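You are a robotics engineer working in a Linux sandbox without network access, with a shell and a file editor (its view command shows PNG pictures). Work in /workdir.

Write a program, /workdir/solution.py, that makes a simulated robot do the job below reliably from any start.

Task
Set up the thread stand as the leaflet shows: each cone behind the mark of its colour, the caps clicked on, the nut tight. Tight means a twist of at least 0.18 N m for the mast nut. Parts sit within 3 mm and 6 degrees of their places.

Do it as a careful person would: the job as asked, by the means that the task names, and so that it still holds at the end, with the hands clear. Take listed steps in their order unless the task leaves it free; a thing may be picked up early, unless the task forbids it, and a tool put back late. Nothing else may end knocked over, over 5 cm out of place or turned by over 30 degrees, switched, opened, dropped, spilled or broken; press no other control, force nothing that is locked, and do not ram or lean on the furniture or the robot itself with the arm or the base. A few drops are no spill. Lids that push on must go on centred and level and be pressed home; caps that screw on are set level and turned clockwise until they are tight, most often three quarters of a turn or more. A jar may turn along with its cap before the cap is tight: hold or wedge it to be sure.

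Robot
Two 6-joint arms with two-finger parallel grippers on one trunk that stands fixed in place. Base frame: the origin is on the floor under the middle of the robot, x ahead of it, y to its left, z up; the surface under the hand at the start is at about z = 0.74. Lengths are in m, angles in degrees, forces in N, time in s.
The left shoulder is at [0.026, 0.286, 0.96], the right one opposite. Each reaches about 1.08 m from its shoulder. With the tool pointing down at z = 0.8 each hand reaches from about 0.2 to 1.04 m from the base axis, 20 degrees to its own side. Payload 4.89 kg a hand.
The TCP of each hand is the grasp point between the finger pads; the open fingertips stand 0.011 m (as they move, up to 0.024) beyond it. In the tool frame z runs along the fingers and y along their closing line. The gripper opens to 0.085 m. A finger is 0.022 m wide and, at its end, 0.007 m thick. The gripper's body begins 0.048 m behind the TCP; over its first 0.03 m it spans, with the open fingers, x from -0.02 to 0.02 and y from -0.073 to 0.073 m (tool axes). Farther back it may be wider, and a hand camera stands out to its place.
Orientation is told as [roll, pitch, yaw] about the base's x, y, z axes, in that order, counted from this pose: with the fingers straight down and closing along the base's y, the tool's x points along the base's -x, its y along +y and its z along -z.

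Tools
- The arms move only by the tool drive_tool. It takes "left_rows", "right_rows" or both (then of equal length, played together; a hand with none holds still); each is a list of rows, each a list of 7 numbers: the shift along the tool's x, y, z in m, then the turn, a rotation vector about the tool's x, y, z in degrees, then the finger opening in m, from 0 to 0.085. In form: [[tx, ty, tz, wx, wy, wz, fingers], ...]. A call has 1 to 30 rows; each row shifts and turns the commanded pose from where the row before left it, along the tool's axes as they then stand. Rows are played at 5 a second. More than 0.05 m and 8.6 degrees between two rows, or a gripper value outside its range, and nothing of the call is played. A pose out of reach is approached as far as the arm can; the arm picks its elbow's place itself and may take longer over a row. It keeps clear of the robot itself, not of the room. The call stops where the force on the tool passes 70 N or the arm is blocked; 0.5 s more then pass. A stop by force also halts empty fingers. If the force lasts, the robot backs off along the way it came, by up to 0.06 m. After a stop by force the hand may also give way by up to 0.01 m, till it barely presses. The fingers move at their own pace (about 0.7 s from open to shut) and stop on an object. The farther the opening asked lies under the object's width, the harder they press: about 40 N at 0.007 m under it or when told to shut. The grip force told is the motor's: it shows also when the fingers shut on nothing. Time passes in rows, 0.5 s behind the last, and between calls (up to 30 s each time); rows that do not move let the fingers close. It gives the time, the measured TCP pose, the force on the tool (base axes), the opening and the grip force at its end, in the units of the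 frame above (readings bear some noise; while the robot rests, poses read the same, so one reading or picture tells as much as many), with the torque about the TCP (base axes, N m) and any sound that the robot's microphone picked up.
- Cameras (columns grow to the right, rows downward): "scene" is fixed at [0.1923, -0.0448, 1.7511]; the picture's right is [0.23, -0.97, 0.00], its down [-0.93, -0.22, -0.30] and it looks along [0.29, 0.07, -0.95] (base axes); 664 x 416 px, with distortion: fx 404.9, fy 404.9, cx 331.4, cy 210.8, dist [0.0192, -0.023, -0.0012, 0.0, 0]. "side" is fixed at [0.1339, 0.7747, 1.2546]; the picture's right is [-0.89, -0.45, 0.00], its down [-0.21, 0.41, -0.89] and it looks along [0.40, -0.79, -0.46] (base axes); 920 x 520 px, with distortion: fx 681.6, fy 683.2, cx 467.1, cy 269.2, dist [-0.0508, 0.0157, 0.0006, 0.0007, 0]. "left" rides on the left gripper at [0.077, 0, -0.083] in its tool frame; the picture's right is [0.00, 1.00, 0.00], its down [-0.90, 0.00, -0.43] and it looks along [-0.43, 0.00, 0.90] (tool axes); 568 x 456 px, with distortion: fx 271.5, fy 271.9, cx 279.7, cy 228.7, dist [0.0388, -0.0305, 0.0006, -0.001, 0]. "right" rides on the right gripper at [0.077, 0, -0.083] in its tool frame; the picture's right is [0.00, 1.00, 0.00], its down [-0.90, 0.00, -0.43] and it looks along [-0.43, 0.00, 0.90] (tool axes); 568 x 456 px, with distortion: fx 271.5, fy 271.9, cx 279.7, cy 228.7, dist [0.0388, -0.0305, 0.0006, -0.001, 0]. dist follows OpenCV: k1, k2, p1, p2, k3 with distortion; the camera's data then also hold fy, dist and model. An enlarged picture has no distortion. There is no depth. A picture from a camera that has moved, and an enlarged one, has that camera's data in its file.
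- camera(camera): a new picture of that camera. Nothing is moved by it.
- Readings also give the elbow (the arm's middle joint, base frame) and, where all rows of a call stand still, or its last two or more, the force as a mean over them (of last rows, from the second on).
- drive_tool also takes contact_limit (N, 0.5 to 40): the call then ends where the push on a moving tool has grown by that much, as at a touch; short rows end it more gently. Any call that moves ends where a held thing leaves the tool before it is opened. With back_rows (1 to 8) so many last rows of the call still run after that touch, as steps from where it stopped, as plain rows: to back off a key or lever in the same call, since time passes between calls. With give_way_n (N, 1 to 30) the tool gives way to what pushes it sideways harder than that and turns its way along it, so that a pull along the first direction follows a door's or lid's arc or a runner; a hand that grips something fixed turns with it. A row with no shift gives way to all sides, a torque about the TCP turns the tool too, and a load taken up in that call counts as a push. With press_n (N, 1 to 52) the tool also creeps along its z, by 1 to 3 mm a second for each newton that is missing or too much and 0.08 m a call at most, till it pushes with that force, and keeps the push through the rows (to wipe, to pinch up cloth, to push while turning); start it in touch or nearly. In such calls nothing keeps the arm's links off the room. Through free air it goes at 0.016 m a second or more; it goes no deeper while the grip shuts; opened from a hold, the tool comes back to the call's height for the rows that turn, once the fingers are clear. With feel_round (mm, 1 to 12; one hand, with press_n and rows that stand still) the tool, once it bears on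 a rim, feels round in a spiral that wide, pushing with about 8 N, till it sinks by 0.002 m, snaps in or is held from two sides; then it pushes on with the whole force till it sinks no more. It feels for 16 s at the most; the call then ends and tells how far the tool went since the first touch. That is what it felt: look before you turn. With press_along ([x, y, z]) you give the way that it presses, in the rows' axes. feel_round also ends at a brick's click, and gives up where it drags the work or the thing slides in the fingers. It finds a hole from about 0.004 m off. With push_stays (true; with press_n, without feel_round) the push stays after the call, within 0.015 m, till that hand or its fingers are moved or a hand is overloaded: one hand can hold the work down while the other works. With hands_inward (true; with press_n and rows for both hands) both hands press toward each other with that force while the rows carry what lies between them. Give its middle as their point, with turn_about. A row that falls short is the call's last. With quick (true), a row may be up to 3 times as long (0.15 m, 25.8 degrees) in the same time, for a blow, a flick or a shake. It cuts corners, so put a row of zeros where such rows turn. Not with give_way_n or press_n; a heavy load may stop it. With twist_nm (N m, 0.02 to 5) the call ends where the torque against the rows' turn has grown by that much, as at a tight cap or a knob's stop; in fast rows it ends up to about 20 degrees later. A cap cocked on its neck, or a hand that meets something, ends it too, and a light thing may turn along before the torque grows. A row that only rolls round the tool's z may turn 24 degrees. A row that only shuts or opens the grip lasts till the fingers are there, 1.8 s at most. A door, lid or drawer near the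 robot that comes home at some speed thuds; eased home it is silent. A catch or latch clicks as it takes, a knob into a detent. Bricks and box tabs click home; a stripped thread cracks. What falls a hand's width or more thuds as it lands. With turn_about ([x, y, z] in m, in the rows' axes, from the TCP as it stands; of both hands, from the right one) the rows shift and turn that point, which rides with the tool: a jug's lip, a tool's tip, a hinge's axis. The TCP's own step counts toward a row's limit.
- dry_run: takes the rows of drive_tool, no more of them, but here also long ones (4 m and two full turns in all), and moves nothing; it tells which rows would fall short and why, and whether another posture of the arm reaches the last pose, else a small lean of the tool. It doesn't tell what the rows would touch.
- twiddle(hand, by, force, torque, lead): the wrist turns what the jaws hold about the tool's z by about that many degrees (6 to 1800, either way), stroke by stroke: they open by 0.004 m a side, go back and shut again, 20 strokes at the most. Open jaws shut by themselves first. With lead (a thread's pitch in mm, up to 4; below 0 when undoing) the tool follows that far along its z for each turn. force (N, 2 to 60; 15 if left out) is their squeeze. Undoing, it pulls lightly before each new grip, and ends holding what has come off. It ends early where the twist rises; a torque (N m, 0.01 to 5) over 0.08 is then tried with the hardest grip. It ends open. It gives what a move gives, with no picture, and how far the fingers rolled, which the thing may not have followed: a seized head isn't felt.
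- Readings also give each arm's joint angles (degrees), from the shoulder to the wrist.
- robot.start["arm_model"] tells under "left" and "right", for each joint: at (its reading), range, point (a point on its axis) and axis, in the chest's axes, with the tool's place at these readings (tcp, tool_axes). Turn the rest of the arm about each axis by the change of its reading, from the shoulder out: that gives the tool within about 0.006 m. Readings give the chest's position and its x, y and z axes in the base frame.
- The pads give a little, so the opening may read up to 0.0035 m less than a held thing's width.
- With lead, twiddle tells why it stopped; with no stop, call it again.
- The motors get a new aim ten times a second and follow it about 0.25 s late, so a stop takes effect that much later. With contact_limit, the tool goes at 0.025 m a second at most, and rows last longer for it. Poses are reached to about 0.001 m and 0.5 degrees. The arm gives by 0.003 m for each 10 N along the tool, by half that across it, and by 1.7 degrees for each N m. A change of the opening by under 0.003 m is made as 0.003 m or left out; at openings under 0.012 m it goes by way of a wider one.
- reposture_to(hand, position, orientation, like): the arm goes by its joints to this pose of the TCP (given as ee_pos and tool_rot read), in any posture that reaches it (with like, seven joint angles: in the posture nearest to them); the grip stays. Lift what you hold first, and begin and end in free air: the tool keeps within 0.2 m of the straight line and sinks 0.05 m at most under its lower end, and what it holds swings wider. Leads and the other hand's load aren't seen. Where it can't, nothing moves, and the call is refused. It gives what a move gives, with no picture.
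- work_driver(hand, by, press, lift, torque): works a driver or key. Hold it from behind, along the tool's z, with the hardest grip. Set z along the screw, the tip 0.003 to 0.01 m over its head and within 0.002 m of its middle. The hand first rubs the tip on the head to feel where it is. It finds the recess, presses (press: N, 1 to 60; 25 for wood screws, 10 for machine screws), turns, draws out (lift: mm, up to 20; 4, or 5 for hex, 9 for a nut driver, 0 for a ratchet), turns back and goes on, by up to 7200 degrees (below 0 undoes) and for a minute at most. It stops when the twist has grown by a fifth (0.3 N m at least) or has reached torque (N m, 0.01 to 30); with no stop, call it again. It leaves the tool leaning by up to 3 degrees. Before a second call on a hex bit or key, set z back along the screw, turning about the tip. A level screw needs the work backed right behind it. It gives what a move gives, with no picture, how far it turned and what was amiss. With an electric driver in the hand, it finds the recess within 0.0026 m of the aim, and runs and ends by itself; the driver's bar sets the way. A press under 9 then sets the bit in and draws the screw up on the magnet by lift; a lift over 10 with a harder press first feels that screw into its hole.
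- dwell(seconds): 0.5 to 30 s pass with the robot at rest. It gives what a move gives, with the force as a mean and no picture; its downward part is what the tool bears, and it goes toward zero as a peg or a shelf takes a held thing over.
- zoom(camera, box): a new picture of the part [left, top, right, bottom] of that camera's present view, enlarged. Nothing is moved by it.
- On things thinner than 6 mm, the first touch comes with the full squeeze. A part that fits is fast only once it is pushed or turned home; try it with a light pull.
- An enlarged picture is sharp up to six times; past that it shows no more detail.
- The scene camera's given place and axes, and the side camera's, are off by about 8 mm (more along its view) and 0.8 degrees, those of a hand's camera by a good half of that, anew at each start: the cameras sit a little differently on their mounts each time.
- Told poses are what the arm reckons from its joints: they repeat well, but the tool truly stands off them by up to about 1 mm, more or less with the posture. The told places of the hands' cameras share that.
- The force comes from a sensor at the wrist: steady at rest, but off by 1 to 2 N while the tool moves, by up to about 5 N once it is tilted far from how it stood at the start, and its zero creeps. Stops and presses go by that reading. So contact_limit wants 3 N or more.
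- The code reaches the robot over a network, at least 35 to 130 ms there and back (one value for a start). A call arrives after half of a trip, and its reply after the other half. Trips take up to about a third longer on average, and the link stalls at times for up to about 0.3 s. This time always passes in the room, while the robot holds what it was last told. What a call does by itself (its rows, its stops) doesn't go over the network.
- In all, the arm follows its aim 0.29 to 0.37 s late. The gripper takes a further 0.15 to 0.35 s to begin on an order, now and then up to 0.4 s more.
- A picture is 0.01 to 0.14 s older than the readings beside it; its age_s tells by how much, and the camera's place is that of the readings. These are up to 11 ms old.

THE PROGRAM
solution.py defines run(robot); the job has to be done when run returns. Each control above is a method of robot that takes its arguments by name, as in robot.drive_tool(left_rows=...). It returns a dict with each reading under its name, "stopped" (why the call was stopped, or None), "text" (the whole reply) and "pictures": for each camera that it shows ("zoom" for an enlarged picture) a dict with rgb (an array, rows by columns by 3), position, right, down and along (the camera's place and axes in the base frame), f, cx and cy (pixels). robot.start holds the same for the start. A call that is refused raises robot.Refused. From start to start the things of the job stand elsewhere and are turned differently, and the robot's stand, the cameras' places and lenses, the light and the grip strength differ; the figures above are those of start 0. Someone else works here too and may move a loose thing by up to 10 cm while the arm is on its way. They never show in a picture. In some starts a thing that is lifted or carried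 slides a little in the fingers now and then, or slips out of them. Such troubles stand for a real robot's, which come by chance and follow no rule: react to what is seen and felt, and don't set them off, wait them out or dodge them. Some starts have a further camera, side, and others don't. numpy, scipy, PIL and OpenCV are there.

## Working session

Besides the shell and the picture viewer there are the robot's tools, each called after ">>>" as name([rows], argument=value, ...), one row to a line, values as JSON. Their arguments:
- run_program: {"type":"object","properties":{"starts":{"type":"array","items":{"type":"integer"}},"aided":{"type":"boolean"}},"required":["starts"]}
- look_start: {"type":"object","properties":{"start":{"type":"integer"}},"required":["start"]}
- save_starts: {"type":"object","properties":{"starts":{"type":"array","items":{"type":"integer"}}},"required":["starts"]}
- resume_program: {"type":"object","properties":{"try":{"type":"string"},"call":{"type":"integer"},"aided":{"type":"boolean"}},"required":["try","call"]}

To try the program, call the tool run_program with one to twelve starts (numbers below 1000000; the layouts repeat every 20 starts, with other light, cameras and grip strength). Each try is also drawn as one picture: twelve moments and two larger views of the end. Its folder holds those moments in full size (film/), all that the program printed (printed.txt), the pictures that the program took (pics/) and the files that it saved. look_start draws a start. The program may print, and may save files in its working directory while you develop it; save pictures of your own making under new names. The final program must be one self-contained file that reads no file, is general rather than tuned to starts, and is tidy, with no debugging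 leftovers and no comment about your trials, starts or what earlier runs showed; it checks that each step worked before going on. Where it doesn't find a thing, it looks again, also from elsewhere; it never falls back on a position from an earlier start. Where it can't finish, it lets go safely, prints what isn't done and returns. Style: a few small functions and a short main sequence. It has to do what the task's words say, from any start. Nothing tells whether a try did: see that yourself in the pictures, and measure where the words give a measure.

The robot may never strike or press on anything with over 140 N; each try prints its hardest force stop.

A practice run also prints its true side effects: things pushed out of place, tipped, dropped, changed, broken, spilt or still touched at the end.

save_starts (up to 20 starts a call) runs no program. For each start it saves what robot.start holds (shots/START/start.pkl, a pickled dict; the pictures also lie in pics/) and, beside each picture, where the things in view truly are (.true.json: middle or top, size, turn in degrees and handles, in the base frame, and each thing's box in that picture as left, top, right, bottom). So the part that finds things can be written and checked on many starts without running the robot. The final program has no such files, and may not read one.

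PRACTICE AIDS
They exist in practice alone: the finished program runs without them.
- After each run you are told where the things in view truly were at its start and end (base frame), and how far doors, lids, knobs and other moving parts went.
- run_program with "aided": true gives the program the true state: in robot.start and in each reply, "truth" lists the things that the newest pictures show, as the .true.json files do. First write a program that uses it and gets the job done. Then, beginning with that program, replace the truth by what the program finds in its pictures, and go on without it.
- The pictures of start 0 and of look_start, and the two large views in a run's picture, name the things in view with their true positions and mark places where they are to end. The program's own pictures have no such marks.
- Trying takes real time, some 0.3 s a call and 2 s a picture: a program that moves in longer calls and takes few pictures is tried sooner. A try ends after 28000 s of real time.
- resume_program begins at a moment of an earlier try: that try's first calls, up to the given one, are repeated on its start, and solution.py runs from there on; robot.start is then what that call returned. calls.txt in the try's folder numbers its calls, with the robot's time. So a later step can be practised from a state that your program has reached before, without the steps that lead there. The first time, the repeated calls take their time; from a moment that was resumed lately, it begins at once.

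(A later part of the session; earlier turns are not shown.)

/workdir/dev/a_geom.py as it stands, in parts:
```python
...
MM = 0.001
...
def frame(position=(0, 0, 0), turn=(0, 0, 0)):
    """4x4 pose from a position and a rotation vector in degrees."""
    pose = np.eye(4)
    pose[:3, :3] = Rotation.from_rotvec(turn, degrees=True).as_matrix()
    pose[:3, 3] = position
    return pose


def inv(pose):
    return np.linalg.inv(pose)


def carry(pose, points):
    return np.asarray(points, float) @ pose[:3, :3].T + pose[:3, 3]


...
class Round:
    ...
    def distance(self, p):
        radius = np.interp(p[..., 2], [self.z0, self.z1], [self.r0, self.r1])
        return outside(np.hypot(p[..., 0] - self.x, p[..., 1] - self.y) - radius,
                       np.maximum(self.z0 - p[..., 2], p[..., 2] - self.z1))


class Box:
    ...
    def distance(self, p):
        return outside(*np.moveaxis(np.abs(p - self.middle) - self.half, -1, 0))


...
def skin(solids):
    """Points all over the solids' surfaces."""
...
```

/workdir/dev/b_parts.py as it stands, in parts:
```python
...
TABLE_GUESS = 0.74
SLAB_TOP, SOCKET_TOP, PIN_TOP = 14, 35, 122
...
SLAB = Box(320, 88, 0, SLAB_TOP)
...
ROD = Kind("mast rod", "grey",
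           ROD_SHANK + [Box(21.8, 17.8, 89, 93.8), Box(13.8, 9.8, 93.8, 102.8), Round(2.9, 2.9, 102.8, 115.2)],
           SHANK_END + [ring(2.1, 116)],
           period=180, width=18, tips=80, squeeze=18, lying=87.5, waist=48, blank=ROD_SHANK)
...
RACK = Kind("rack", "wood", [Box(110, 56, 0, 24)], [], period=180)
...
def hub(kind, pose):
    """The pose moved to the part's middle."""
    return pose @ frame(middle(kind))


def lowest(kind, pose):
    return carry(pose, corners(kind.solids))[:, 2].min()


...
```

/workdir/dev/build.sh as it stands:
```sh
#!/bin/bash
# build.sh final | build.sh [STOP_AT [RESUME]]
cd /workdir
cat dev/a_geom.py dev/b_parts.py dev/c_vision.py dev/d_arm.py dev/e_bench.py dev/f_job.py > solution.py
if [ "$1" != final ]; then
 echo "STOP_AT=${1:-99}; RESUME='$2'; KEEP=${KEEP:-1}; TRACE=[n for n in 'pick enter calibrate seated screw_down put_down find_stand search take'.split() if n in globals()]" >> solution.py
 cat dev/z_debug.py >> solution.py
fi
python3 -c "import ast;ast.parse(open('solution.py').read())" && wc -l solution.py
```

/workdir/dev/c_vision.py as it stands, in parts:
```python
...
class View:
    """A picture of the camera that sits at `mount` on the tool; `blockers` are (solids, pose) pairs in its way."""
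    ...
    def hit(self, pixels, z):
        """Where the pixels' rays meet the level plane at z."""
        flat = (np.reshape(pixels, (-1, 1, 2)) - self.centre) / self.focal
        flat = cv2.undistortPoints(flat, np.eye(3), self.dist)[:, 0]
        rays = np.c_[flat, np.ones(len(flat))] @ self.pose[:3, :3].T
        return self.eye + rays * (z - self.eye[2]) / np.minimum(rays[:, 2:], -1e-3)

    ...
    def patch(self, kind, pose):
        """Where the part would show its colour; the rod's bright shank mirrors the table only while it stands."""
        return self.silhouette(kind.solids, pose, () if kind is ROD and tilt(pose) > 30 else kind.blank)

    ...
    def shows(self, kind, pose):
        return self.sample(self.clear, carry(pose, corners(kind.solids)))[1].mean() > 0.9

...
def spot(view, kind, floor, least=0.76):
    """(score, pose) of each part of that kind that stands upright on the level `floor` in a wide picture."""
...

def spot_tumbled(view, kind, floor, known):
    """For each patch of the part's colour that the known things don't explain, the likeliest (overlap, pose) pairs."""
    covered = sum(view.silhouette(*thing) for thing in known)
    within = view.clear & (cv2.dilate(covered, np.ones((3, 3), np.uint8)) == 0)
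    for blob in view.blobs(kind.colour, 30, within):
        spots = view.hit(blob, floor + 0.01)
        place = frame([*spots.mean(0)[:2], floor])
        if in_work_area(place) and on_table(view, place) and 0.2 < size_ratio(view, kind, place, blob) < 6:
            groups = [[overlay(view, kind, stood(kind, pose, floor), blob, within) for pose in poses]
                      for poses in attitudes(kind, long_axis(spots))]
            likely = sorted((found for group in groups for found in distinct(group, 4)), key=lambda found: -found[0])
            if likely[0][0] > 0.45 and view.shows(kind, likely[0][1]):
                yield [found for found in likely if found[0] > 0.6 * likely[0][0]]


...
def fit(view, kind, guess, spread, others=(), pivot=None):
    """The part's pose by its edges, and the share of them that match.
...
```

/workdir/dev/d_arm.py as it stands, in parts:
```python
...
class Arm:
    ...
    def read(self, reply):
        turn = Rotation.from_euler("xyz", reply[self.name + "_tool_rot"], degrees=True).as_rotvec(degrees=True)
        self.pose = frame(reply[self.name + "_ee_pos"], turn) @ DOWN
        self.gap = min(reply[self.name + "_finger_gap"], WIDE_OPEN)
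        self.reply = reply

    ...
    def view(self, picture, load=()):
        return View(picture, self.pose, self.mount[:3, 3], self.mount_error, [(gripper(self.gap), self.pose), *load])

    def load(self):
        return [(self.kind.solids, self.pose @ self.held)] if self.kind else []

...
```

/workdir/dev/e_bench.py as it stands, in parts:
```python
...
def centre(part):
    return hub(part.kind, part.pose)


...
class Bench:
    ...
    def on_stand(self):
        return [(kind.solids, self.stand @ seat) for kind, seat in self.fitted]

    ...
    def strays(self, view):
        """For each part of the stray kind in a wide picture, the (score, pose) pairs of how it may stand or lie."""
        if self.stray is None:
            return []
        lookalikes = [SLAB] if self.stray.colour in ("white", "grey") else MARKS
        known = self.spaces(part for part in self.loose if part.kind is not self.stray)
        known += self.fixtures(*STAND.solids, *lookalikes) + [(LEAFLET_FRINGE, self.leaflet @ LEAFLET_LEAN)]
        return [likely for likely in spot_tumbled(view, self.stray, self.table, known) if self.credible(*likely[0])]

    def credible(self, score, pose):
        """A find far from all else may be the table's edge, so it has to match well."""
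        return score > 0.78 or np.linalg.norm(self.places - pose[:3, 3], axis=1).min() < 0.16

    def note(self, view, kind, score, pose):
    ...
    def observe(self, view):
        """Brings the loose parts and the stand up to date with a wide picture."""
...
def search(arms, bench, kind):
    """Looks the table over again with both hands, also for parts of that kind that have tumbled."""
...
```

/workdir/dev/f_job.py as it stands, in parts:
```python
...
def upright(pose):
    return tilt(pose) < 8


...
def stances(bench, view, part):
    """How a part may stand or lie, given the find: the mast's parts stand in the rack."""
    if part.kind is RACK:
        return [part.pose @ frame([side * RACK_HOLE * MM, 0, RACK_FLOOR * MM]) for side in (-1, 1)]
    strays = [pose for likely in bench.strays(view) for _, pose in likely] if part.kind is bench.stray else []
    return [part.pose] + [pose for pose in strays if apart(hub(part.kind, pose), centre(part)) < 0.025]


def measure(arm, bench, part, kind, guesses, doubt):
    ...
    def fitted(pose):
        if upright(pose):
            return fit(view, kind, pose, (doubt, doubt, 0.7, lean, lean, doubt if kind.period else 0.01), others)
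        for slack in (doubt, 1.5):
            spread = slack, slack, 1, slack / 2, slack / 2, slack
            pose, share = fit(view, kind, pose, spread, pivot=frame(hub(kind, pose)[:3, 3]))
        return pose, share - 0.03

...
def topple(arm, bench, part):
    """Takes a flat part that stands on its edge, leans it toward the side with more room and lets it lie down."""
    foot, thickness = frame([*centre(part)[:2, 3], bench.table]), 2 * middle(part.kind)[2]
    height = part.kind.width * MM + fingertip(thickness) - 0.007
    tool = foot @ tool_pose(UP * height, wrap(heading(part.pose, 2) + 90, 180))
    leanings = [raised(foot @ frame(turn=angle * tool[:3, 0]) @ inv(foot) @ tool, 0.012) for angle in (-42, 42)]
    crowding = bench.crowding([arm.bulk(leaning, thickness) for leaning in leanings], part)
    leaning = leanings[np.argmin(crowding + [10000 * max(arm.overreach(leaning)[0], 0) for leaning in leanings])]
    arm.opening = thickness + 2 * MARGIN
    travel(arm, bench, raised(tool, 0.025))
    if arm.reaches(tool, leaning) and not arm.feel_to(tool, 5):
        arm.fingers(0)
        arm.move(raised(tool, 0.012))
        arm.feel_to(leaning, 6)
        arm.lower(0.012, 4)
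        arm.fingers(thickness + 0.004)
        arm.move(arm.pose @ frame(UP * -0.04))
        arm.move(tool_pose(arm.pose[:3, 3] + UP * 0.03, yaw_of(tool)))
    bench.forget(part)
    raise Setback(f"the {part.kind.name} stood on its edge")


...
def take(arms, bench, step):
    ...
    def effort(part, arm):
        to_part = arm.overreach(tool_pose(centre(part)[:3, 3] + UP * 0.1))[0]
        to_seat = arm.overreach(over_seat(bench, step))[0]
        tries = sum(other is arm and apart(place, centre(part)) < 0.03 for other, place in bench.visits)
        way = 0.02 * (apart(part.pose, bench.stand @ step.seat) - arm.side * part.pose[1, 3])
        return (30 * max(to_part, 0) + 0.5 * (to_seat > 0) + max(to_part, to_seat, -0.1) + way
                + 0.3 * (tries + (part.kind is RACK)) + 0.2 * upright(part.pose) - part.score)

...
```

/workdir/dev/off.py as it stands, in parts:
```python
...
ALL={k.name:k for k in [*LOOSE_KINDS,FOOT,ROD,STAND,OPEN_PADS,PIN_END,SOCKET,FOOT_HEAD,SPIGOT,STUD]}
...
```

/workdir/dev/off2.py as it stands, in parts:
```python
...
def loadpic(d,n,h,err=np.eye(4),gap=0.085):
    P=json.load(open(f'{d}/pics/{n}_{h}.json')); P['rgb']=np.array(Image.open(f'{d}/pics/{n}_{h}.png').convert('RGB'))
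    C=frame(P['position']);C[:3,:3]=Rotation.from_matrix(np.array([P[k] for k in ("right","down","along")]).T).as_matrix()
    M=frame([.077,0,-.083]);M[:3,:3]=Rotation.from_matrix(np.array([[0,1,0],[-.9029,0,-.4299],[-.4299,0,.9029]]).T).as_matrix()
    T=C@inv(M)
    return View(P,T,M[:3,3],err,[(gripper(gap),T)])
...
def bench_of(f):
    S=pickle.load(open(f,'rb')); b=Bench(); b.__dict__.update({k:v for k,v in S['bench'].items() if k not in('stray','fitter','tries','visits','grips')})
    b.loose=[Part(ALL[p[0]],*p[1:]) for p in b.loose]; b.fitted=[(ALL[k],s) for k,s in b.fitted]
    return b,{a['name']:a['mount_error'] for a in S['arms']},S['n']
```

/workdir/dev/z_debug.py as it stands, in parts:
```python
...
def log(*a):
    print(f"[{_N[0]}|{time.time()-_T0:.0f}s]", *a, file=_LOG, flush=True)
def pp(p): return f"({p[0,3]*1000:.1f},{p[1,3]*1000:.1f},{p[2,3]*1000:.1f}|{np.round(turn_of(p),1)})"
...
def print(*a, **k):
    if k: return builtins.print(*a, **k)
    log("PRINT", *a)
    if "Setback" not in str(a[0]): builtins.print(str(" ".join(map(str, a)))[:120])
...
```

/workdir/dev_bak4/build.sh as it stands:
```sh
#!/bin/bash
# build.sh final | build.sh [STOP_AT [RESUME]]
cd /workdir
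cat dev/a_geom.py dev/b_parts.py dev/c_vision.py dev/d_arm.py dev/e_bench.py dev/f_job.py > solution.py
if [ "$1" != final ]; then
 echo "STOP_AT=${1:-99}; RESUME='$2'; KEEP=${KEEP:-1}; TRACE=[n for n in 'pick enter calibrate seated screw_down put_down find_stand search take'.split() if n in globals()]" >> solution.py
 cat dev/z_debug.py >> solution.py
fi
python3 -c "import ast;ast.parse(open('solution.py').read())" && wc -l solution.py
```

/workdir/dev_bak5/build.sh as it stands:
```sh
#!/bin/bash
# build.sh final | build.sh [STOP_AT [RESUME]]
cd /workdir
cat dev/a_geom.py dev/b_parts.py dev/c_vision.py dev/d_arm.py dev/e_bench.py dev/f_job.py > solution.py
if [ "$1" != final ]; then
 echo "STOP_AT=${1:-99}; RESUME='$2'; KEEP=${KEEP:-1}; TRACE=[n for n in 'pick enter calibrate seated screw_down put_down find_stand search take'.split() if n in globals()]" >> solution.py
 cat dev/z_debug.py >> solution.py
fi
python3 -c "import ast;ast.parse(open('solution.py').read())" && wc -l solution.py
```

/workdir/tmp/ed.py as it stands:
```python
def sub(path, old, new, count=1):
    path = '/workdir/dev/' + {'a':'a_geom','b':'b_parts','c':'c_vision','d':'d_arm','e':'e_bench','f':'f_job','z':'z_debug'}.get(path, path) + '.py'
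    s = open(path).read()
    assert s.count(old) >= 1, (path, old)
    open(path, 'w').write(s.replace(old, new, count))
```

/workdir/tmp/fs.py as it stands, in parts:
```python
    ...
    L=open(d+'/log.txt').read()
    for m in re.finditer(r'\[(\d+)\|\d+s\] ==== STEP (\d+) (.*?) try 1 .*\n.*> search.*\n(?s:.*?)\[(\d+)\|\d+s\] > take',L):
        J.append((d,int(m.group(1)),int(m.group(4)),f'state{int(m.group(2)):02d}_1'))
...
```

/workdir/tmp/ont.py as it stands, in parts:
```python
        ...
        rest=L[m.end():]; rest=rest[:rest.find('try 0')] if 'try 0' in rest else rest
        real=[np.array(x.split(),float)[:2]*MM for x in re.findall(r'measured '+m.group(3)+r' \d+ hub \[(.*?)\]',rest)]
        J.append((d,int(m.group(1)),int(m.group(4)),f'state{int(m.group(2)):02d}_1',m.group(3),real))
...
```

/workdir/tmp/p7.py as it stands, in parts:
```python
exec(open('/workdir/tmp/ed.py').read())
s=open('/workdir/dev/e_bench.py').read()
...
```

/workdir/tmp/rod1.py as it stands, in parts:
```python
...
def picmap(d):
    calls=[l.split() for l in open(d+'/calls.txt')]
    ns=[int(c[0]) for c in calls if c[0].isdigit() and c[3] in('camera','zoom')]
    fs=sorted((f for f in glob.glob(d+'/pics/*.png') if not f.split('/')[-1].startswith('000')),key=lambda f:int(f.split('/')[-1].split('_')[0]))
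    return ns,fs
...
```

```bash
cd /workdir; sed -n 260,470p dev/c_vision.py; cat tmp/rod1.py | head -30; cat dev/off2.py
```

```text
def stand_probes(colours=("mark",) * 4):
    prints = [(colour, slab_points(x + np.arange(-16, 17, 8), MARK_Y + np.array([-4, 0, 4])), 0.15)
              for colour, x in zip(colours, PIN_X)]
    gaps = slab_points([x + d for x in PIN_X for d in (-25, 25)] + [0], MARK_Y + np.array([-4, 4]))
    bare = slab_points([-154, -87, -20, 20, 87, 154], [-18, 36])
    return prints + [("white", gaps, 0.25), ("white", bare, 0.15)]


def stand_hunches(view, floor):
    """The poses of the stand that any two patches of the marks' colours suggest."""
    blobs = [blob for colour in THREAD_COLOURS for blob in view.blobs(colour, 20)]
    spots = [view.hit(blob, floor + SLAB_TOP * MM) for blob in blobs]
    marks = [points.mean(0) for points in spots if 0.005 < np.linalg.norm(points.std(0)) < 0.018]
    for (a, b), (xa, xb) in itertools.product(itertools.permutations(marks, 2), itertools.combinations(PIN_X, 2)):
        if abs(np.linalg.norm(b - a) - (xb - xa) * MM) < 0.014:
            pose = frame([*(a + b)[:2] / 2, floor], UP * np.degrees(np.arctan2(*(b - a)[1::-1])))
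            yield pose @ frame([-(xa + xb) / 2 * MM, -MARK_Y * MM, 0])


def spot_stand_near(view, stand):
    """(score, pose) of the empty stand in a view that may be off by a few centimetres."""
    near = [pose for pose in stand_hunches(view, stand[2, 3])
            if apart(pose, stand) < 0.035 and angle_between(pose, stand) < 12]
    return best_of([view], stand_probes(), [stand] + near, 0.009, 2)


def spot_stand(views, floor):
    """(score, pose) of the empty stand that suits the views best; its white slab tells which way it faces."""
    hunches = [(view, list(stand_hunches(view, floor))) for view in views]
    stands = [best_of([view], stand_probes(), poses, 0.009, 2)[1] for view, poses in hunches if poses]
    scores = [np.mean(sorted(spot_stand_near(view, stand)[0] for view in views)[-3:]) for stand in stands]
    return max(zip(scores, stands), key=lambda found: found[0], default=(0, None))


def spot_moved_stand(view, stand, colours):
    """(score, pose) of the stand within 12 cm of where it stood."""
    shifts = np.array([frame([x * MM, y * MM, 0]) for x in range(-120, 121, 12) for y in range(-120, 121, 8)])
    poses = stand @ shifts[:, None] @ np.array([frame(turn=UP * yaw) for yaw in range(-36, 37, 4)])
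    probes = stand_probes(colours) + [("table", rim, -0.5) for rim in SLAB_RIMS]
    return best_of([view], probes, poses.reshape(-1, 4, 4), 0.009, 2)


def mark_colours(views, stand):
    """The colour of the mark before each pin."""
    marks = [carry(stand, slab_points(x + np.arange(-14, 15, 4), [MARK_Y])) for x in PIN_X]
    votes = [[sum(view.sample(view.colours[colour], mark)[0].sum() for view in views) for colour in THREAD_COLOURS]
             for mark in marks]
    order = max(itertools.permutations(range(4)), key=lambda order: sum(votes[i][c] for i, c in enumerate(order)))
    return [THREAD_COLOURS[c] for c in order]


def spot_leaflet(views, floor):
    """(score, pose) of the big white sheet that leans behind the parts."""
    def on_leaflet(ys, zs):
        return carry(LEAFLET_LEAN, [(0, y, z) for y in ys for z in zs])

    half, across, up = LEAFLET[0].half[1], np.linspace(-0.2, 0.2, 15), np.linspace(0.01, 0.2, 7)
    within = np.vstack([on_leaflet(across, [0.006, 0.012, 0.1, 0.19]), on_leaflet([0.008 - half, half - 0.008], up)])
    beside = np.vstack([[(-0.012, y, 0) for y in across], on_leaflet([-0.012 - half, half + 0.012], up)])
    probes = [("white", within, 1), ("white", beside, -1)]
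    poses = [frame([x, y, floor], UP * yaw) for x in np.arange(0.5, 1.0, 0.02)
             for y in np.arange(-0.4, 0.41, 0.04) for yaw in range(-40, 41, 8)]
    return best_of(views, probes, poses, 0.03, 6)


# ---------------------------------------------------------------- measuring things by their edges

def visible_edges(view, kind, pose, others):
    """The part's edge points and tangents (in its own frame) that the view should show."""
    edges = np.vstack([shape.edges(carry(inv(pose), view.eye)) for shape in kind.solids + kind.lines])
    edges = edges[view.inside(view.project(carry(pose, edges[:, :3])), 4)]
    for solids, place in [(kind.solids, pose), *view.blockers, *others] if kind.solids else []:
        edges = edges[~hidden(carry(pose, edges[:, :3]), view.eye, solids, place)]
    return edges


def edge_pixels(view, edges, pose):
    """Where the edge points fall in the picture, their normals there, and how many pixels a millimetre spans."""
    points = carry(pose, edges[:, :3])
    pixels = view.project(points)
    normals = unit(view.project(points + 1e-4 * edges[:, 3:] @ pose[:3, :3].T) - pixels)[:, ::-1] * (-1, 1)
    return pixels, normals, MM * view.focal[0] / np.linalg.norm(points.mean(0) - view.eye)


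def contrast(view, pixels, normals, blur):
    """How sharply the picture changes along the normals, at the given blur."""
    image = cv2.GaussianBlur(np.sqrt(np.float32(view.rgb) + 4), (0, 0), blur)
    ahead, behind = (cv2.remap(image, np.float32(pixels + side * blur / 2 * normals), None, cv2.INTER_LINEAR,
                               borderMode=cv2.BORDER_REPLICATE) for side in (1, -1))
    return np.linalg.norm(ahead - behind, axis=2)


def match_edges(view, edges, pose, reach):
    """Pairs edge points with the picture's edges within `reach` mm: points, pixels, normals and reach in pixels."""
    pixels, normals, scale = edge_pixels(view, edges, pose)
    reach = max(2.0, reach * scale)
    steps = np.linspace(-1.1, 1.1, 23) * reach
    slope = contrast(view, pixels + normals * steps[:, None, None], normals, np.clip(reach / 8, 0.9, 3))
    before, here, after = slope[:-2], slope[1:-1], slope[2:]
    peaks = (here >= before) & (here > after) & (here > 0.09)
    merit = np.sqrt(here) * np.exp(-(steps[1:-1, None] / reach) ** 2) * peaks
    best = merit.argmax(0), np.arange(len(pixels))
    bend = np.minimum(before[best] - 2 * here[best] + after[best], -1e-6)
    offsets = steps[1 + best[0]] + 0.1 * reach * (before[best] - after[best]) / (2 * bend)
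    found = merit[best] > 0
    return edges[found, :3], (pixels + normals * offsets[:, None])[found], normals[found], reach


def weights(view, kind, pose, pixels, normals):
    """Edges within the part's outline or in glare count little: they may not show."""
    u, v = np.clip(np.int32(pixels + normals * np.array([-5, 5])[:, None, None]), 0, view.size - 1).T
    inner = view.silhouette(kind.solids, pose)[v, u].all(1)
    return np.where(inner | (view.rgb[v, u] > 240).all((1, 2)), 0.2, 1)


def slopes(measure, change):
    return np.stack([(measure(change + step) - measure(change)) / 0.01 for step in np.eye(6) * 0.01], -1)


def rough_change(view, edges, pose_at, change, scatter, blur):
    """Of the change of pose and others scattered round it, the one that lays the edges on the most contrast."""
    pixels, normals, scale = edge_pixels(view, edges, pose_at(change))
    trials = np.vstack([np.zeros(6), scatter])
    moves = np.moveaxis(slopes(lambda at: view.project(carry(pose_at(at), edges[:, :3])), change) @ trials.T, -1, 0)
    merit = np.sqrt(contrast(view, pixels + moves, normals, max(blur * scale, 1))).mean(1)
    return change + trials[np.argmax(merit * (1 - 0.004 * ((change + trials) ** 2).sum(1)))]


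def fine_change(view, matches, pose_at, change):
    """The change of pose that best draws matched edges together, and by how much of the reach each still misses."""
    points, pixels, normals, reach = matches

    def misses(at):
        return ((view.project(carry(pose_at(at), points)) - pixels) * normals).sum(1) / reach

    slope = slopes(misses, change)
    for _ in range(4):
        miss = misses(change)
        weighted = slope.T * (600 / len(miss) / (1 + (3 * miss) ** 2) ** 2)
        change = change - np.linalg.solve(weighted @ slope + np.eye(6), weighted @ miss + change)
    return change, misses(change)


def fit(view, kind, guess, spread, others=(), pivot=None):
    """The part's pose by its edges, and the share of them that match.

    `spread` is the doubt in the guess (mm, degrees) along and about the axes of the frame `pivot`, or else its own."""
    pivot = guess if pivot is None else pivot
    on_pivot = inv(pivot) @ guess

    def pose_at(change):
        return pivot @ frame(change[:3] * spread[:3] * MM, change[3:] * spread[3:]) @ on_pivot

    change, draw = np.zeros(6), np.random.default_rng(0)
    for width, blur in ((1.2, 0.7), (0.4, 0.4)):
        edges = visible_edges(view, kind, pose_at(change), others)
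        if len(edges) < 16:
            return guess, 0
        change = rough_change(view, edges, pose_at, change, draw.normal(0, width, (900, 6)), blur)
    edges = visible_edges(view, kind, pose_at(change), others)
    for reach in (1.6, 1.2, 0.8, 0.5, 0.4):
        matches = match_edges(view, edges, pose_at(change), reach) if len(edges) else [[]]
        if len(matches[0]) < 12:
            return guess, 0
        change, misses = fine_change(view, matches, pose_at, change)
    pose = pose_at(change)
    matched = weights(view, kind, pose, *matches[1:3])[np.abs(misses) < 0.7]
    return pose, matched.sum() / weights(view, kind, pose, *edge_pixels(view, edges, pose)[:2]).sum()


def solve_mount(views, stands, pads):
    """The camera's mount error and the stand's pose that explain where each view alone put the stand and the pads."""
    on_pins = MM * np.array([(x, PIN_Y, z) for x in PIN_X for z in (SLAB_TOP, 90)])
    on_stand = np.vstack([slab_points(PIN_X, [MARK_Y]), on_pins])
    on_pads = corners([Box(22, 90, -20, 5)])[:8 if pads else 0]
    seen = [view.project(np.vstack([carry(stand, on_stand), carry(pad, on_pads)]))
            for view, stand, pad in zip(views, stands, pads or stands)]
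    start = frame([*stands[0][:2, 3], TABLE_GUESS], UP * heading(stands[0]))
    doubt = np.array([5, 5, 5, 0.6, 0.6, 0.6, 30, 30, 0.25, 10])

    def unpack(x):
        return frame(x[:3] * MM, x[3:6]), start @ frame(x[6:9] * MM, UP * x[9])

    def misses(x):
        error, stand = unpack(x)
        points = [carry(inv(view.told @ error), np.vstack([carry(stand, on_stand), carry(view.tool, on_pads)]))
                  for view in views]
        return np.concatenate([(view.pixels(here) - pixels)[view.inside(pixels)].ravel()
                               for view, here, pixels in zip(views, points, seen)])

    return unpack(least_squares(lambda x: np.r_[misses(x), x / doubt], np.zeros(10), loss="soft_l1", f_scale=0.5).x)


def calibration(views, stands):
    """Mount error, stand and the share of its edges that match, from views of it with the fingers wide open."""
    stands = [fit(view, STAND, stand, (3, 3, 5, 0.8, 0.8, 1))[0] for view, stand in zip(views, stands)]
    pads = None
    for _ in range(3):
        error, stand = solve_mount(views, stands, pads)
        for view in views:
            view.pose = view.told @ error
        stands = [fit(view, STAND, stand, (1, 1, 1, 0.3, 0.3, 0.4))[0] for view in views]
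        pads = [fit(view, OPEN_PADS, view.tool, (1, 1, 1, 0.2, 0.2, 0.2))[0] for view in views]
    error, stand = solve_mount(views, stands, pads)
    for view in views:
        view.pose = view.told @ error
    return error, stand, np.median([fit(view, STAND, stand, (0.1, 0.1, 0.1, 0.02, 0.02, 0.05))[1] for view in views])
exec(open('/workdir/dev/off2.py').read())
import glob
def picmap(d):
    calls=[l.split() for l in open(d+'/calls.txt')]
    ns=[int(c[0]) for c in calls if c[0].isdigit() and c[3] in('camera','zoom')]
    fs=sorted((f for f in glob.glob(d+'/pics/*.png') if not f.split('/')[-1].startswith('000')),key=lambda f:int(f.split('/')[-1].split('_')[0]))
    return ns,fs
def rodviews(s, run='030'):
    d=f'/workdir/runs/{run}_start{s}'; L=open(d+'/log.txt').read()
    seg=L[L.index('DROP mast rod'):]
    n0=int(re.search(r'\[(\d+)\|\d+s\] DROP mast rod',L).group(1))
    m=re.search(r"\[(\d+)\|\d+s\] measured mast rod \d+ hub .*?TRUE \{'name': 'mast rod', 'centre': \[(.*?)\].*?'yaw': (.*?),",seg)
    n1=int(m.group(1)); c=np.array(eval(m.group(2))); yaw=float(m.group(3))
    b,errs,_=bench_of(d+'/state17_1.pkl'); ns,fs=picmap(d); assert len(ns)==len(fs),(len(ns),len(fs))
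    out=[]
    for n,f in zip(ns,fs):
        k,h=f.split('/')[-1][:-4].split('_')[:2]
        if n0<n<n1 and h in errs: out.append((n,loadpic(d,k,h,errs[h])))
    return b,c,yaw,out
if __name__=='__main__':
  rows=[]
  for s in (41,43,45,50,54,56):
    b,c,yaw,vs=rodviews(s); row=[]
    for n,v in vs:
        u=v.project(c[None])[0]
        if v.inside(u[None],45)[0] and v.sample(v.clear,c[None])[1][0]:
            x,y=np.int32(u); R=75
            im=np.pad(v.rgb,((R,R),(R,R),(0,0)))[y:y+2*R,x:x+2*R]; g=np.pad(v.colours['grey'],R)[y:y+2*R,x:x+2*R]; t=np.pad(v.colours['table'],R)[y:y+2*R,x:x+2*R]
            mk=np.zeros_like(im); mk[t]=(60,60,60); mk[g]=(255,255,255)
            row.append(np.hstack([im,mk]))
exec(open('/workdir/dev/off.py').read())
import sys
def loadpic(d,n,h,err=np.eye(4),gap=0.085):
    P=json.load(open(f'{d}/pics/{n}_{h}.json')); P['rgb']=np.array(Image.open(f'{d}/pics/{n}_{h}.png').convert('RGB'))
    C=frame(P['position']);C[:3,:3]=Rotation.from_matrix(np.array([P[k] for k in ("right","down","along")]).T).as_matrix()
    M=frame([.077,0,-.083]);M[:3,:3]=Rotation.from_matrix(np.array([[0,1,0],[-.9029,0,-.4299],[-.4299,0,.9029]]).T).as_matrix()
    T=C@inv(M)
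    return View(P,T,M[:3,3],err,[(gripper(gap),T)])
import sys,re
def bench_of(f):
    S=pickle.load(open(f,'rb')); b=Bench(); b.__dict__.update({k:v for k,v in S['bench'].items() if k not in('stray','fitter','tries','visits','grips')})
    b.loose=[Part(ALL[p[0]],*p[1:]) for p in b.loose]; b.fitted=[(ALL[k],s) for k,s in b.fitted]
    return b,{a['name']:a['mount_error'] for a in S['arms']},S['n']
```

```bash
cd /workdir; grep -n -i -B2 -A22 "drop" dev/z_debug.py | head -70; cat dev/off.py | head -30; ls runs/040_start139/pics | sed -n '1,6p'; ls runs/040_start139/pics | wc -l; sed -n 467,474p runs/040_start139/calls.txt | cut -c1-150
```

```text
104-    t = min((t for t in robot.truth if "centre" in t), key=lambda t: np.linalg.norm(np.array(t["centre"]) - pose[:3, 3]))
105-    return "TRUE " + str({k: v for k, v in t.items() if k not in ("box", "handles", "top")})
106:def _drop(arm, bench, rng):
107-    kind, here = arm.kind, arm.pose[:3, 3]
108-    xy = here[:2] + unit(bench.stand[:2, 3] - here[:2]) * rng.uniform(0, 0.03) + rng.normal(0, 0.015, 2)
109-    if kind in (FOOT, ROD): xy = here[:2] + unit(here[:2] - bench.stand[:2, 3]) * 0.09
110-    lean = rng.choice([-35, 15, 50]) * (0.2 if kind is BAR else 1)
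111-    travel(arm, bench, tool_pose([*xy, bench.table + hang(kind) + rng.uniform(0.06, 0.14)], yaw_of(arm.pose), lean))
112:    log("DROP", kind.name, pp(arm.pose)); o = arm.opening
113-    arm.fingers(WIDE_OPEN); arm.kind = arm.held = None
114-    raise Setback(f"the {kind.name} was let fall")
115-import builtins
116-def print(*a, **k):
117-    if k: return builtins.print(*a, **k)
118-    log("PRINT", *a)
119-    if "Setback" not in str(a[0]): builtins.print(str(" ".join(map(str, a)))[:120])
120-_run = run
121-def run(robot):
122-    global get_bearings, steps, Arm, Bench
123-    robot = _Robot(robot)
124-    try:
125-        if RESUME:
126-            arms, bench = _restore(robot, pickle.load(open(RESUME, "rb")))
127-            for step in steps(bench.colours)[len(bench.fitted):]: persist(arms, bench, assemble, step)
128-            withdraw(arms, bench, 0); print("The thread stand is set up.")
129-        else: _run(robot)
130-    except KeyboardInterrupt: pass
131-    except Exception: log(traceback.format_exc()); print(traceback.format_exc()[-120:])
132-    log("END")
import glob,json,pickle,time,os
exec(''.join(open(f'/workdir/dev/{f}.py').read() for f in('a_geom','b_parts','c_vision','d_arm','e_bench','f_job')))
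from PIL import Image
np.set_printoptions(precision=2,suppress=True,linewidth=200)
ALL={k.name:k for k in [*LOOSE_KINDS,FOOT,ROD,STAND,OPEN_PADS,PIN_END,SOCKET,FOOT_HEAD,SPIGOT,STUD]}
def pp(p): return f"({p[0,3]*1000:.1f},{p[1,3]*1000:.1f},{p[2,3]*1000:.1f}|{np.round(turn_of(p),1)})"
def truth(i):
    T={}
    for f in glob.glob(f'/workdir/shots/{i%20}/pics/*.true.json'):
        for t in json.load(open(f))['things']: T[(t['name'],tuple(t['centre']))]=t
    return list(T.values())
def load(f,h,err=np.eye(4)):
    P,L=pickle.load(open(f,'rb'))
    T=frame(L[h+'_ee_pos']);T[:3,:3]=Rotation.from_euler('xyz',L[h+'_tool_rot'],degrees=True).as_matrix()@np.diag([-1.,1,-1])
    return View(P,T,np.array([.077,0,-.083]),err,[(gripper(L[h+'_finger_gap']),T)])
def loadfit(f):
    "views, kind, guess, spread, pose, share"
    D,k,*rest=pickle.load(open(f,'rb'));V=[]
    for d in D:
        v=View.__new__(View);v.__dict__.update(d);v.tool=d['blockers'][0][1];v.blockers=[(gripper(d['gap']),v.tool)]+[(ALL[n].solids,q) for n,q in d['blockers'][1:]];V.append(v)
    oth=[(ALL[n].solids,q) for n,q in rest[4]] if len(rest)>4 else []
    return (V[-1],ALL.get(k),*rest[:4],oth)
def draw(v,kind,pose,im=None,col=(255,0,255),others=()):
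    im=v.rgb.copy() if im is None else im
    E=visible_edges(v,kind,pose,others)
    for u in v.project(carry(pose,E[:,:3])): cv2.circle(im,tuple(int(a*16) for a in u),12,col,-1,cv2.LINE_AA,4)
    return im
000_left.json
000_left.png
000_right.json
000_right.png
000_scene.json
000_scene.png
670
467 690.9 s drive_tool
468 690.9 s camera
469 691.1 s zoom
470 691.4 s dry_run
471 693.0 s drive_tool
472 693.1 s zoom
473 694.5 s drive_tool
474 695.8 s drive_tool
```

```bash
cd /workdir; sed -n 1,103p dev/z_debug.py | cut -c1-200
```

```text
# ======================= DEV ONLY =======================
import pickle, time, traceback, os
from PIL import Image
np.set_printoptions(precision=2, suppress=True, linewidth=200)
_LOG = open("log.txt", "w"); _N = [0]; _CAL = [bool(RESUME)]; _T0 = time.time()
def log(*a):
    print(f"[{_N[0]}|{time.time()-_T0:.0f}s]", *a, file=_LOG, flush=True)
def pp(p): return f"({p[0,3]*1000:.1f},{p[1,3]*1000:.1f},{p[2,3]*1000:.1f}|{np.round(turn_of(p),1)})"
class _Robot:
    def __init__(s, r): s._r = r; s.start = r.start; s.Refused = r.Refused; s.truth = r.start.get("truth")
    def __getattr__(s, name):
        f = getattr(s._r, name)
        def call(**kw):
            _N[0] += 1
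            if time.time() - _T0 > 2700: log("TIME CAP"); raise KeyboardInterrupt
            r = f(**kw)
            if r.get("truth"): s.truth = r["truth"]
            if name == "dry_run":
                if "fall short" in r["text"]: log("dry", r["text"][:150])
            elif name not in ("camera", "zoom"):
                h = kw.get("hand") or ("left" if "left_rows" in kw else "right")
                rows = kw.get(h + "_rows", [])
                opt = {k: v for k, v in kw.items() if not k.endswith("rows")}
                extra = [l for l in r["text"].split("\n") if not l.startswith(("left_", "right_", "chest", "time", "left joints", "right joints"))]
                log("  ", name[:5], h[0], len(rows), opt or "", "t", r.get("time"), r.get(h + "_ee_pos"), r.get(h + "_tool_rot"), "F", r.get(h + "_force"),
                    "gap", r.get(h + "_finger_gap"), r.get(h + "_grip_force"), "Tq", r.get(h + "_ft_torque"), "STOP" if r["stopped"] else "", " / ".join(e for e in extra if e.strip() and not e.startsw
            return r
        return call
_fit = fit; _QUIET = [False]; _BEST = {}
def fit(view, kind, guess, spread, *a, **k):
    views = [view]; pose, share = _fit(view, kind, guess, spread, *a, **k)
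    others = k.get("others", a[0] if a else ())
    if kind is OPEN_PADS or (kind is STAND and not _CAL[0]): return pose, share
    if _QUIET[0]:
        log("   hyp %.2f tilt %.0f head %.0f" % (share, tilt(pose), heading(pose, 2)))
        if share <= _BEST.get(_N[0], 0): return pose, share
        _BEST[_N[0]] = share
    log("fit", kind.name, "share", round(float(share), 2), pp(pose), "d", pp(inv(guess) @ pose))
    v = views[-1]; im = v.rgb.copy()
    try:
        for u in v.project(carry(pose, visible_edges(v, kind, pose, others)[:, :3])):
            cv2.circle(im, tuple(int(x * 16) for x in u), 14, (255, 0, 255), -1, cv2.LINE_AA, 4)
        tag = f"f{_N[0]:03d}{kind.name.split()[-1][:3]}"
        Image.fromarray(im).save(tag + ".jpg", quality=85)
        if KEEP:
            for v in views:
                for key in ("clear", "tones", "colours"): v.__dict__.pop(key, None)
            pickle.dump(([dict(v.__dict__, blockers=[([n for n, k in _ALL.items() if k.solids is b[0]] + [None])[0:1] + [b[1]] for b in v.blockers], gap=getattr(v, "gap", 0)) for v in views], kind.nam
    except Exception as e: log("drawfail", e)
    return pose, share
_move = Arm.move
def _m(self, *goals, **k):
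    r = _move(self, *goals, **k)
    d, w = (self.pose[:3, 3] - goals[-1][:3, 3]) * 1000, turn_of(self.pose @ inv(goals[-1]))
    if np.abs(d).max() > 0.6 or np.abs(w).max() > 0.3: log("      off goal", np.round(d, 1), np.round(w, 1))
    return r
Arm.move = _m
_view = Arm.view
def _v(self, *a):
    v = _view(self, *a); v.gap = self.gap; return v
Arm.view = _v
def _trace(name):
    f = globals()[name]
    def g(*a, **k):
        log(">", name, *[getattr(x, "name", None) or getattr(getattr(x, "kind", None), "name", "") for x in a])
        try: return f(*a, **k)
        except Setback as e:
            if not getattr(e, "seen", 0): log("SETBACK", e)
            e.seen = 1; raise
    globals()[name] = g
_ALL = {k.name: k for k in [*LOOSE_KINDS, FOOT, ROD, STAND]}
def _dump(arms, bench):
    return dict(arms=[{k: (v.name if k == "kind" and v else v) for k, v in a.__dict__.items() if k not in ("robot", "reply", "lens")} | dict(lens=dict(a.lens.__dict__, blockers=[])) for a in arms],
                bench=dict(bench.__dict__, stray=None, fitter=None, misses=0, visits=[], grips=[], loose=[(p.kind.name, *p[1:]) for p in bench.loose], fitted=[(k.name, s) for k, s in bench.fitted]), n
def _restore(robot, S):
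    arms = []
    for d in S["arms"]:
        a = Arm.__new__(Arm); a.__dict__.update(d); a.robot = robot; a.lens = View.__new__(View); a.lens.__dict__.update(d['lens']); a.kind = _ALL.get(a.kind); arms.append(a)
    b = Bench(); b.__dict__.update(S["bench"]); b.loose = [Part(_ALL[p[0]], *p[1:]) for p in b.loose]; b.fitted = [(_ALL[k], s) for k, s in b.fitted]
    _N[0] = S["n"]
    return arms, b
_assemble = assemble
def assemble(arms, bench, step, attempt):
    k = step.number; _CAL[0] = True
    if k >= STOP_AT: raise KeyboardInterrupt
    pickle.dump(_dump(arms, bench), open(f"state{k:02d}{'_%d' % attempt if attempt else ''}.pkl", "wb"))
    log("==== STEP", k, step.kind.name, "try", attempt, "loose:", " ".join(f"{p.kind.name[:3]}{p.pose[0,3]*100:.0f},{p.pose[1,3]*100:.0f}{'' if upright(p.pose) else 'L'}" for p in bench.loose))
    return _assemble(arms, bench, step, attempt)
for _n in TRACE: _trace(_n)
_choose = choose_grip
def choose_grip(*a):
    t = time.time(); g = _choose(*a); log("grip", np.round(g[:3], 3), "crowd %.0f" % a[1].crowding([g.room], a[2])[0], "%.1fs" % (time.time() - t)); return g
_measure = measure
def measure(arm, bench, part, kind, guesses, doubt):
    _QUIET[0] = len(guesses) > 2
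    try: ps = _measure(arm, bench, part, kind, guesses, doubt); p = ps[0]
    finally: _QUIET[0] = False
    log("measured", kind.name, len(guesses), "hub", np.round(hub(kind, p)[:3, 3] * 1000, 1), "tilt %.1f head %.1f" % (tilt(p), heading(p, 2)), _truth(arm.robot, hub(kind, p)))
    return ps
def _truth(robot, pose):
    if not robot.truth: return ""
```

```bash
cd /workdir; cat > tmp/g1.py <<'E'
exec(open('/workdir/tmp/rod1.py').read().split("def rodviews")[0])
d='/workdir/runs/040_start139'
ns,fs=picmap(d); print(len(ns),len(fs))
M=dict(zip(ns,fs)); print(M[468],M[469],M[472])
b,errs,n=bench_of(d+'/state17.pkl')
rack=[p for p in b.loose if p.kind is RACK][0]; print(pp(rack.pose))
def V(n,h='right',gap=.085):
    k,hh=M[n].split('/')[-1][:-4].split('_',1)
    return loadpic(d,k,hh,errs[h],gap)
v=V(468)
for s,p in spot(v,RACK,b.table): print('spot',s,pp(p))
b.observe(v); rack=[p for p in b.loose if p.kind is RACK][0]; print(pp(rack.pose))
print(json.load(open(M[469][:-4]+'.json')))
E
python3 tmp/g1.py
```

```text
331 331
/workdir/runs/040_start139/pics/516_right.png /workdir/runs/040_start139/pics/517_zoom.png /workdir/runs/040_start139/pics/520_zoom.png
(498.5,-307.5,740.0|[  0.    0.  100.3])
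spot 0.9416666666666667 (500.8,-310.3,740.0|[ 0.   0.  98.3])
(500.8,-310.3,740.0|[ 0.   0.  98.3])
{'position': [0.4834, -0.2327, 1.0127], 'right': [0.985, 0.1726, 0.0058], 'down': [0.1536, -0.8908, 0.4277], 'along': [0.079, -0.4205, -0.9039], 'f': 753.5, 'cx': 277.3, 'cy': 261.4, 'age_s': 0.051}
```

```bash
cd /workdir; cat > tmp/g1.py <<'E'
exec(open('/workdir/tmp/rod1.py').read().split("def rodviews")[0])
d='/workdir/runs/040_start139'
ns,fs=picmap(d)
M=dict(zip(ns,fs))
b,errs,n=bench_of(d+'/state17.pkl')
v=loadpic(d,'516','right',errs['right'])
b.observe(v); rack=[p for p in b.loose if p.kind is RACK][0]
P=json.load(open(M[469][:-4]+'.json')); P['rgb']=np.array(Image.open(M[469]).convert('RGB'))
z=View(P,v.tool,np.array([.077,0,-.083]),errs['right'],v.blockers)
ims=[]
for g in stances(b,v,rack):
  for doubt in (5,3,2,1):
    pose,share=fit(z,ROD,g,(doubt,doubt,.7,.3,.3,doubt),[(RACK.solids,rack.pose)])
    print(doubt,round(share,2),pp(pose),pp(inv(g)@pose))
E
python3 tmp/g1.py; grep -h -A2 "> pick .* rack" runs/03[2-9]_*/log.txt runs/040_*/log.txt >/dev/null; python3 - <<'E'
import glob,re,numpy as np
D=[]
for f in glob.glob('/workdir/runs/03[2-5]_*/log.txt')+glob.glob('/workdir/runs/040_*/log.txt'):
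    L=open(f).read().splitlines()
    for i,l in enumerate(L):
        if '> pick' in l and ' rack ' in l:
            fs=[x for x in L[i:i+14] if 'fit mast' in x][:2]
            r=[(float(re.search(r'share ([\d.]+)',x).group(1)),[float(t) for t in re.search(r' d \((.*?)\|',x).group(1).split(',')]) for x in fs]
            if len(r)==2: D.append((max(r)[0],min(r)[0],*max(r)[1][:2]))
D=np.array(D); print(len(D)); print(np.sort(D[:,0])[:12]); print(np.sort(D[:,0]-D[:,1])[:12]); print(np.sort(np.abs(D[:,2]))[-12:],np.sort(np.abs(D[:,3]))[-12:])
E
```

```text
5 0.81 (504.0,-339.2,743.9|[ 0.   0.1 98.6]) (1.0,1.1,-0.1|[0.1 0.  0.3])
3 0.83 (504.0,-339.2,744.0|[ 0.   0.1 98.6]) (1.0,1.1,0.0|[0.1 0.  0.3])
2 0.79 (504.0,-339.3,743.9|[-0.   0.1 98.7]) (0.9,1.0,-0.1|[0.1 0.1 0.4])
1 0.79 (504.1,-339.5,743.8|[-0.1  0.1 98.6]) (0.6,1.0,-0.2|[0.  0.1 0.4])
5 0.52 (494.9,-281.5,744.0|[ 0.2  0.2 98.9]) (-0.6,1.7,0.1|[0.2 0.  0.7])
3 0.46 (495.0,-281.1,744.1|[  0.3   0.  100. ]) (-0.3,1.5,0.1|[ 0.2 -0.2  1.7])
2 0.51 (494.8,-281.4,744.1|[ 0.3  0.2 98.2]) (-0.5,1.8,0.1|[ 0.3 -0.1 -0. ])
1 0.51 (494.8,-281.3,744.2|[ 0.3  0.2 98.4]) (-0.4,1.8,0.2|[ 0.3 -0.1  0.1])
63
[0.56 0.89 0.9  0.9  0.91 0.92 0.92 0.93 0.93 0.94 0.94 0.94]
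[0.07 0.24 0.25 0.26 0.26 0.26 0.27 0.3  0.3  0.3  0.32 0.32]
[ 0.9  0.9  0.9  1.   1.   1.1  1.2  1.4  1.4  1.5  2.3 14.4] [1.4 1.4 1.4 1.5 1.5 1.5 1.5 1.5 1.6 1.7 1.8 2.6]
```

```bash
cd /workdir; cp -r dev dev_bak6; grep -n "class Box" -A22 dev/a_geom.py | head -40; cat > tmp/e50.py <<'E'
exec(open('/workdir/tmp/ed.py').read())
sub('c','''def spot_tumbled(view, kind, floor, known):''','''def spot_tumbled(view, kind, floor_at, known):''')
sub('c','''        spots = view.hit(blob, floor + 0.01)
        place = frame(''','''        floor = floor_at(view.hit(blob.mean(0), TABLE_GUESS + 0.02)[0])
        spots = view.hit(blob, floor + 0.01)
        place = frame(''')
sub('c','''            if likely[0][0] > 0.45 and view.shows(kind, likely[0][1]):
                yield [found for found in likely if found[0] > 0.6 * likely[0][0]]''','''            score, pose = likely[0]
            if score > 0.45 and view.shows(kind, pose) and within[view.patch(kind, pose) > 0].mean() > 0.5:
                yield [found for found in likely if found[0] > 0.6 * score]''')
sub('e','''        return [likely for likely in spot_tumbled(view, self.stray, self.table, known) if self.credible(*likely[0])]

    def credible(self, score, pose):
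        """A find far from all else may be the table's edge, so it has to match well."""
        return score > 0.78 or np.linalg.norm(self.places - pose[:3, 3], axis=1).min() < 0.16
''','''        return [likely for likely in spot_tumbled(view, self.stray, self.floor_at, known) if self.credible(*likely[0])]

    def floor_at(self, point):
        """The height of what a part would rest on there: the slab or the table."""
        on_slab = (np.abs(carry(inv(self.stand), point)) < SLAB.half - 5 * MM)[:2].all()
        return self.table + on_slab * SLAB_TOP * MM

    def credible(self, score, pose):
        """No find lies within a fitted part; one far from all else may be the table's edge and has to match well."""
        body = carry(pose, skin(self.stray.solids))
        free = all(distance(*fitted, body).min() > -7 * MM for fitted in self.on_stand())
        return free and (score > 0.78 or np.linalg.norm(self.places - pose[:3, 3], axis=1).min() < 0.16)
''')
sub('f','''            return fit(view, kind, pose, (doubt, doubt, 0.7, lean, lean, doubt if kind.period else 0.01), others)
''','''            spreads = [(slack, slack, 0.7, lean, lean, slack if kind.period else 0.01) for slack in (doubt, doubt / 3)]
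            return max((fit(view, kind, pose, spread, others) for spread in spreads), key=lambda found: found[1])
''')
sub('f','''        return (30 * max(to_part, 0) + 0.5 * (to_seat > 0) + max(to_part, to_seat, -0.1) + way
                + 0.3 * (tries + (part.kind is RACK)) + 0.2 * upright(part.pose) - part.score)''','''        emptied = (part.kind is RACK) * (bool(bench.grips) - len(bench.visits) / 2)
        return (30 * max(to_part, 0) + 0.5 * (to_seat > 0) + max(to_part, to_seat, -0.1) + way
                + 0.3 * (tries + emptied) + 0.2 * upright(part.pose) - part.score)''')
sub('f','''frame([*centre(part)[:2, 3], bench.table]), 2''','''frame([*centre(part)[:2, 3], lowest(part.kind, part.pose)]), 2''') if False else None
E
python3 tmp/e50.py; dev/build.sh 99
```

```text
128:class Box:
129-    """An upright box; with no height, a rectangle."""
130-
131-    def __init__(self, length, width, low, top, x=0, y=0):
132-        self.middle = MM * np.array([x, y, (low + top) / 2])
133-        self.half = MM * np.array([length, width, top - low]) / 2
134-
135-    def corners(self):
136-        return self.middle + self.half * np.array(list(itertools.product((-1, 1), repeat=3)))
137-
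138-    def edges(self, eye):
139-        c = self.corners()
140-        pairs = {(i, i | bit) for i in range(8) for bit in (1, 2, 4) if not i & bit}
141-        return np.vstack([line(c[i], c[j]) for i, j in sorted(pairs) if self.half[2] > 0 or not (i | j) & 1])
142-
143-    def distance(self, p):
144-        return outside(*np.moveaxis(np.abs(p - self.middle) - self.half, -1, 0))
145-
146-
147-class Stroke:
148-    """A single straight edge."""
149-
150-    def __init__(self, start, end):
1906 solution.py
```

```bash
cd /workdir; cat > tmp/stray_reg.py <<'E'
import sys
from multiprocessing import Pool
SRC=sys.argv[1]
s=open('/workdir/dev/off.py').read().replace('/workdir/dev/{f}',f'/workdir/{SRC}/{{f}}')
exec(s); exec(open('/workdir/dev/off2.py').read().split('\n',1)[1])
def picmap(d):
    calls=[l.split() for l in open(d+'/calls.txt')]
    ns=[int(c[0]) for c in calls if c[0].isdigit() and c[3] in('camera','zoom')]
    fs=sorted((f for f in glob.glob(d+'/pics/*.png') if not f.split('/')[-1].startswith('000')),key=lambda f:int(f.split('/')[-1].split('_')[0]))
    return ns,fs
def case(a):
    d,k,att,kind,n0,n1,c=a
    try: b,errs,_=bench_of(f'{d}/state{k:02d}_{att}.pkl')
    except Exception as e: return None
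    ns,fs=picmap(d)
    if len(ns)!=len(fs): return None
    b.stray=ALL[kind]; hit=0; ph=0
    for n,f in zip(ns,fs):
        kk,h=f.split('/')[-1][:-4].split('_')[:2]
        if n0<n<n1 and h in errs:
            v=loadpic(d,kk,h,errs[h])
            others=[centre(p)[:3,3] for p in b.loose if p.kind is b.stray]
            for likely in b.strays(v):
                p=hub(b.stray,likely[0][1])[:3,3]
                if c is not None and np.linalg.norm((p-c)[:2])<0.03: hit+=1
                elif all(np.linalg.norm((p-o)[:2])>0.03 for o in others): ph+=1
    return d.split('/')[-1],k,att,kind,hit,ph
A=[]
for f in sorted(glob.glob('/workdir/runs/03[0-5]_*/log.txt')+glob.glob('/workdir/runs/040_*/log.txt')):
    L=open(f).read()
    for m in re.finditer(r'\[(\d+)\|\d+s\] ==== STEP (\d+) (.*?) try ([1-9]\d*) .*\n\[\d+\|\d+s\] > search',L):
        rest=L[m.end():]; t=re.search(r'\[(\d+)\|\d+s\] > take',rest)
        if not t: continue
        seg=rest[t.start():].split('====')[0]
        me=re.findall(r'measured '+m.group(3)+r' \d+ hub \[(.*?)\]',seg)
        c=np.array(me[1].split(),float)/1000 if len(me)>1 else None
        A.append((os.path.dirname(f),int(m.group(2)),int(m.group(4)),m.group(3),int(m.group(1)),int(t.group(1)),c))
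with Pool(8) as p: R=[r for r in p.map(case,A,1) if r]
pickle.dump(R,open(f'/workdir/tmp/sr_{SRC}.pkl','wb')); print(len(R),sum(r[4] for r in R),sum(r[5] for r in R))
E
nproc; export OMP_NUM_THREADS=1 OPENBLAS_NUM_THREADS=1; time python3 tmp/stray_reg.py dev_bak6; time python3 tmp/stray_reg.py dev
```

```text
2
120 347 286
120 344 238
real	3m54.083s
user	7m38.035s
sys	0m3.061s

real	4m14.819s
user	8m18.050s
sys	0m2.353s
```

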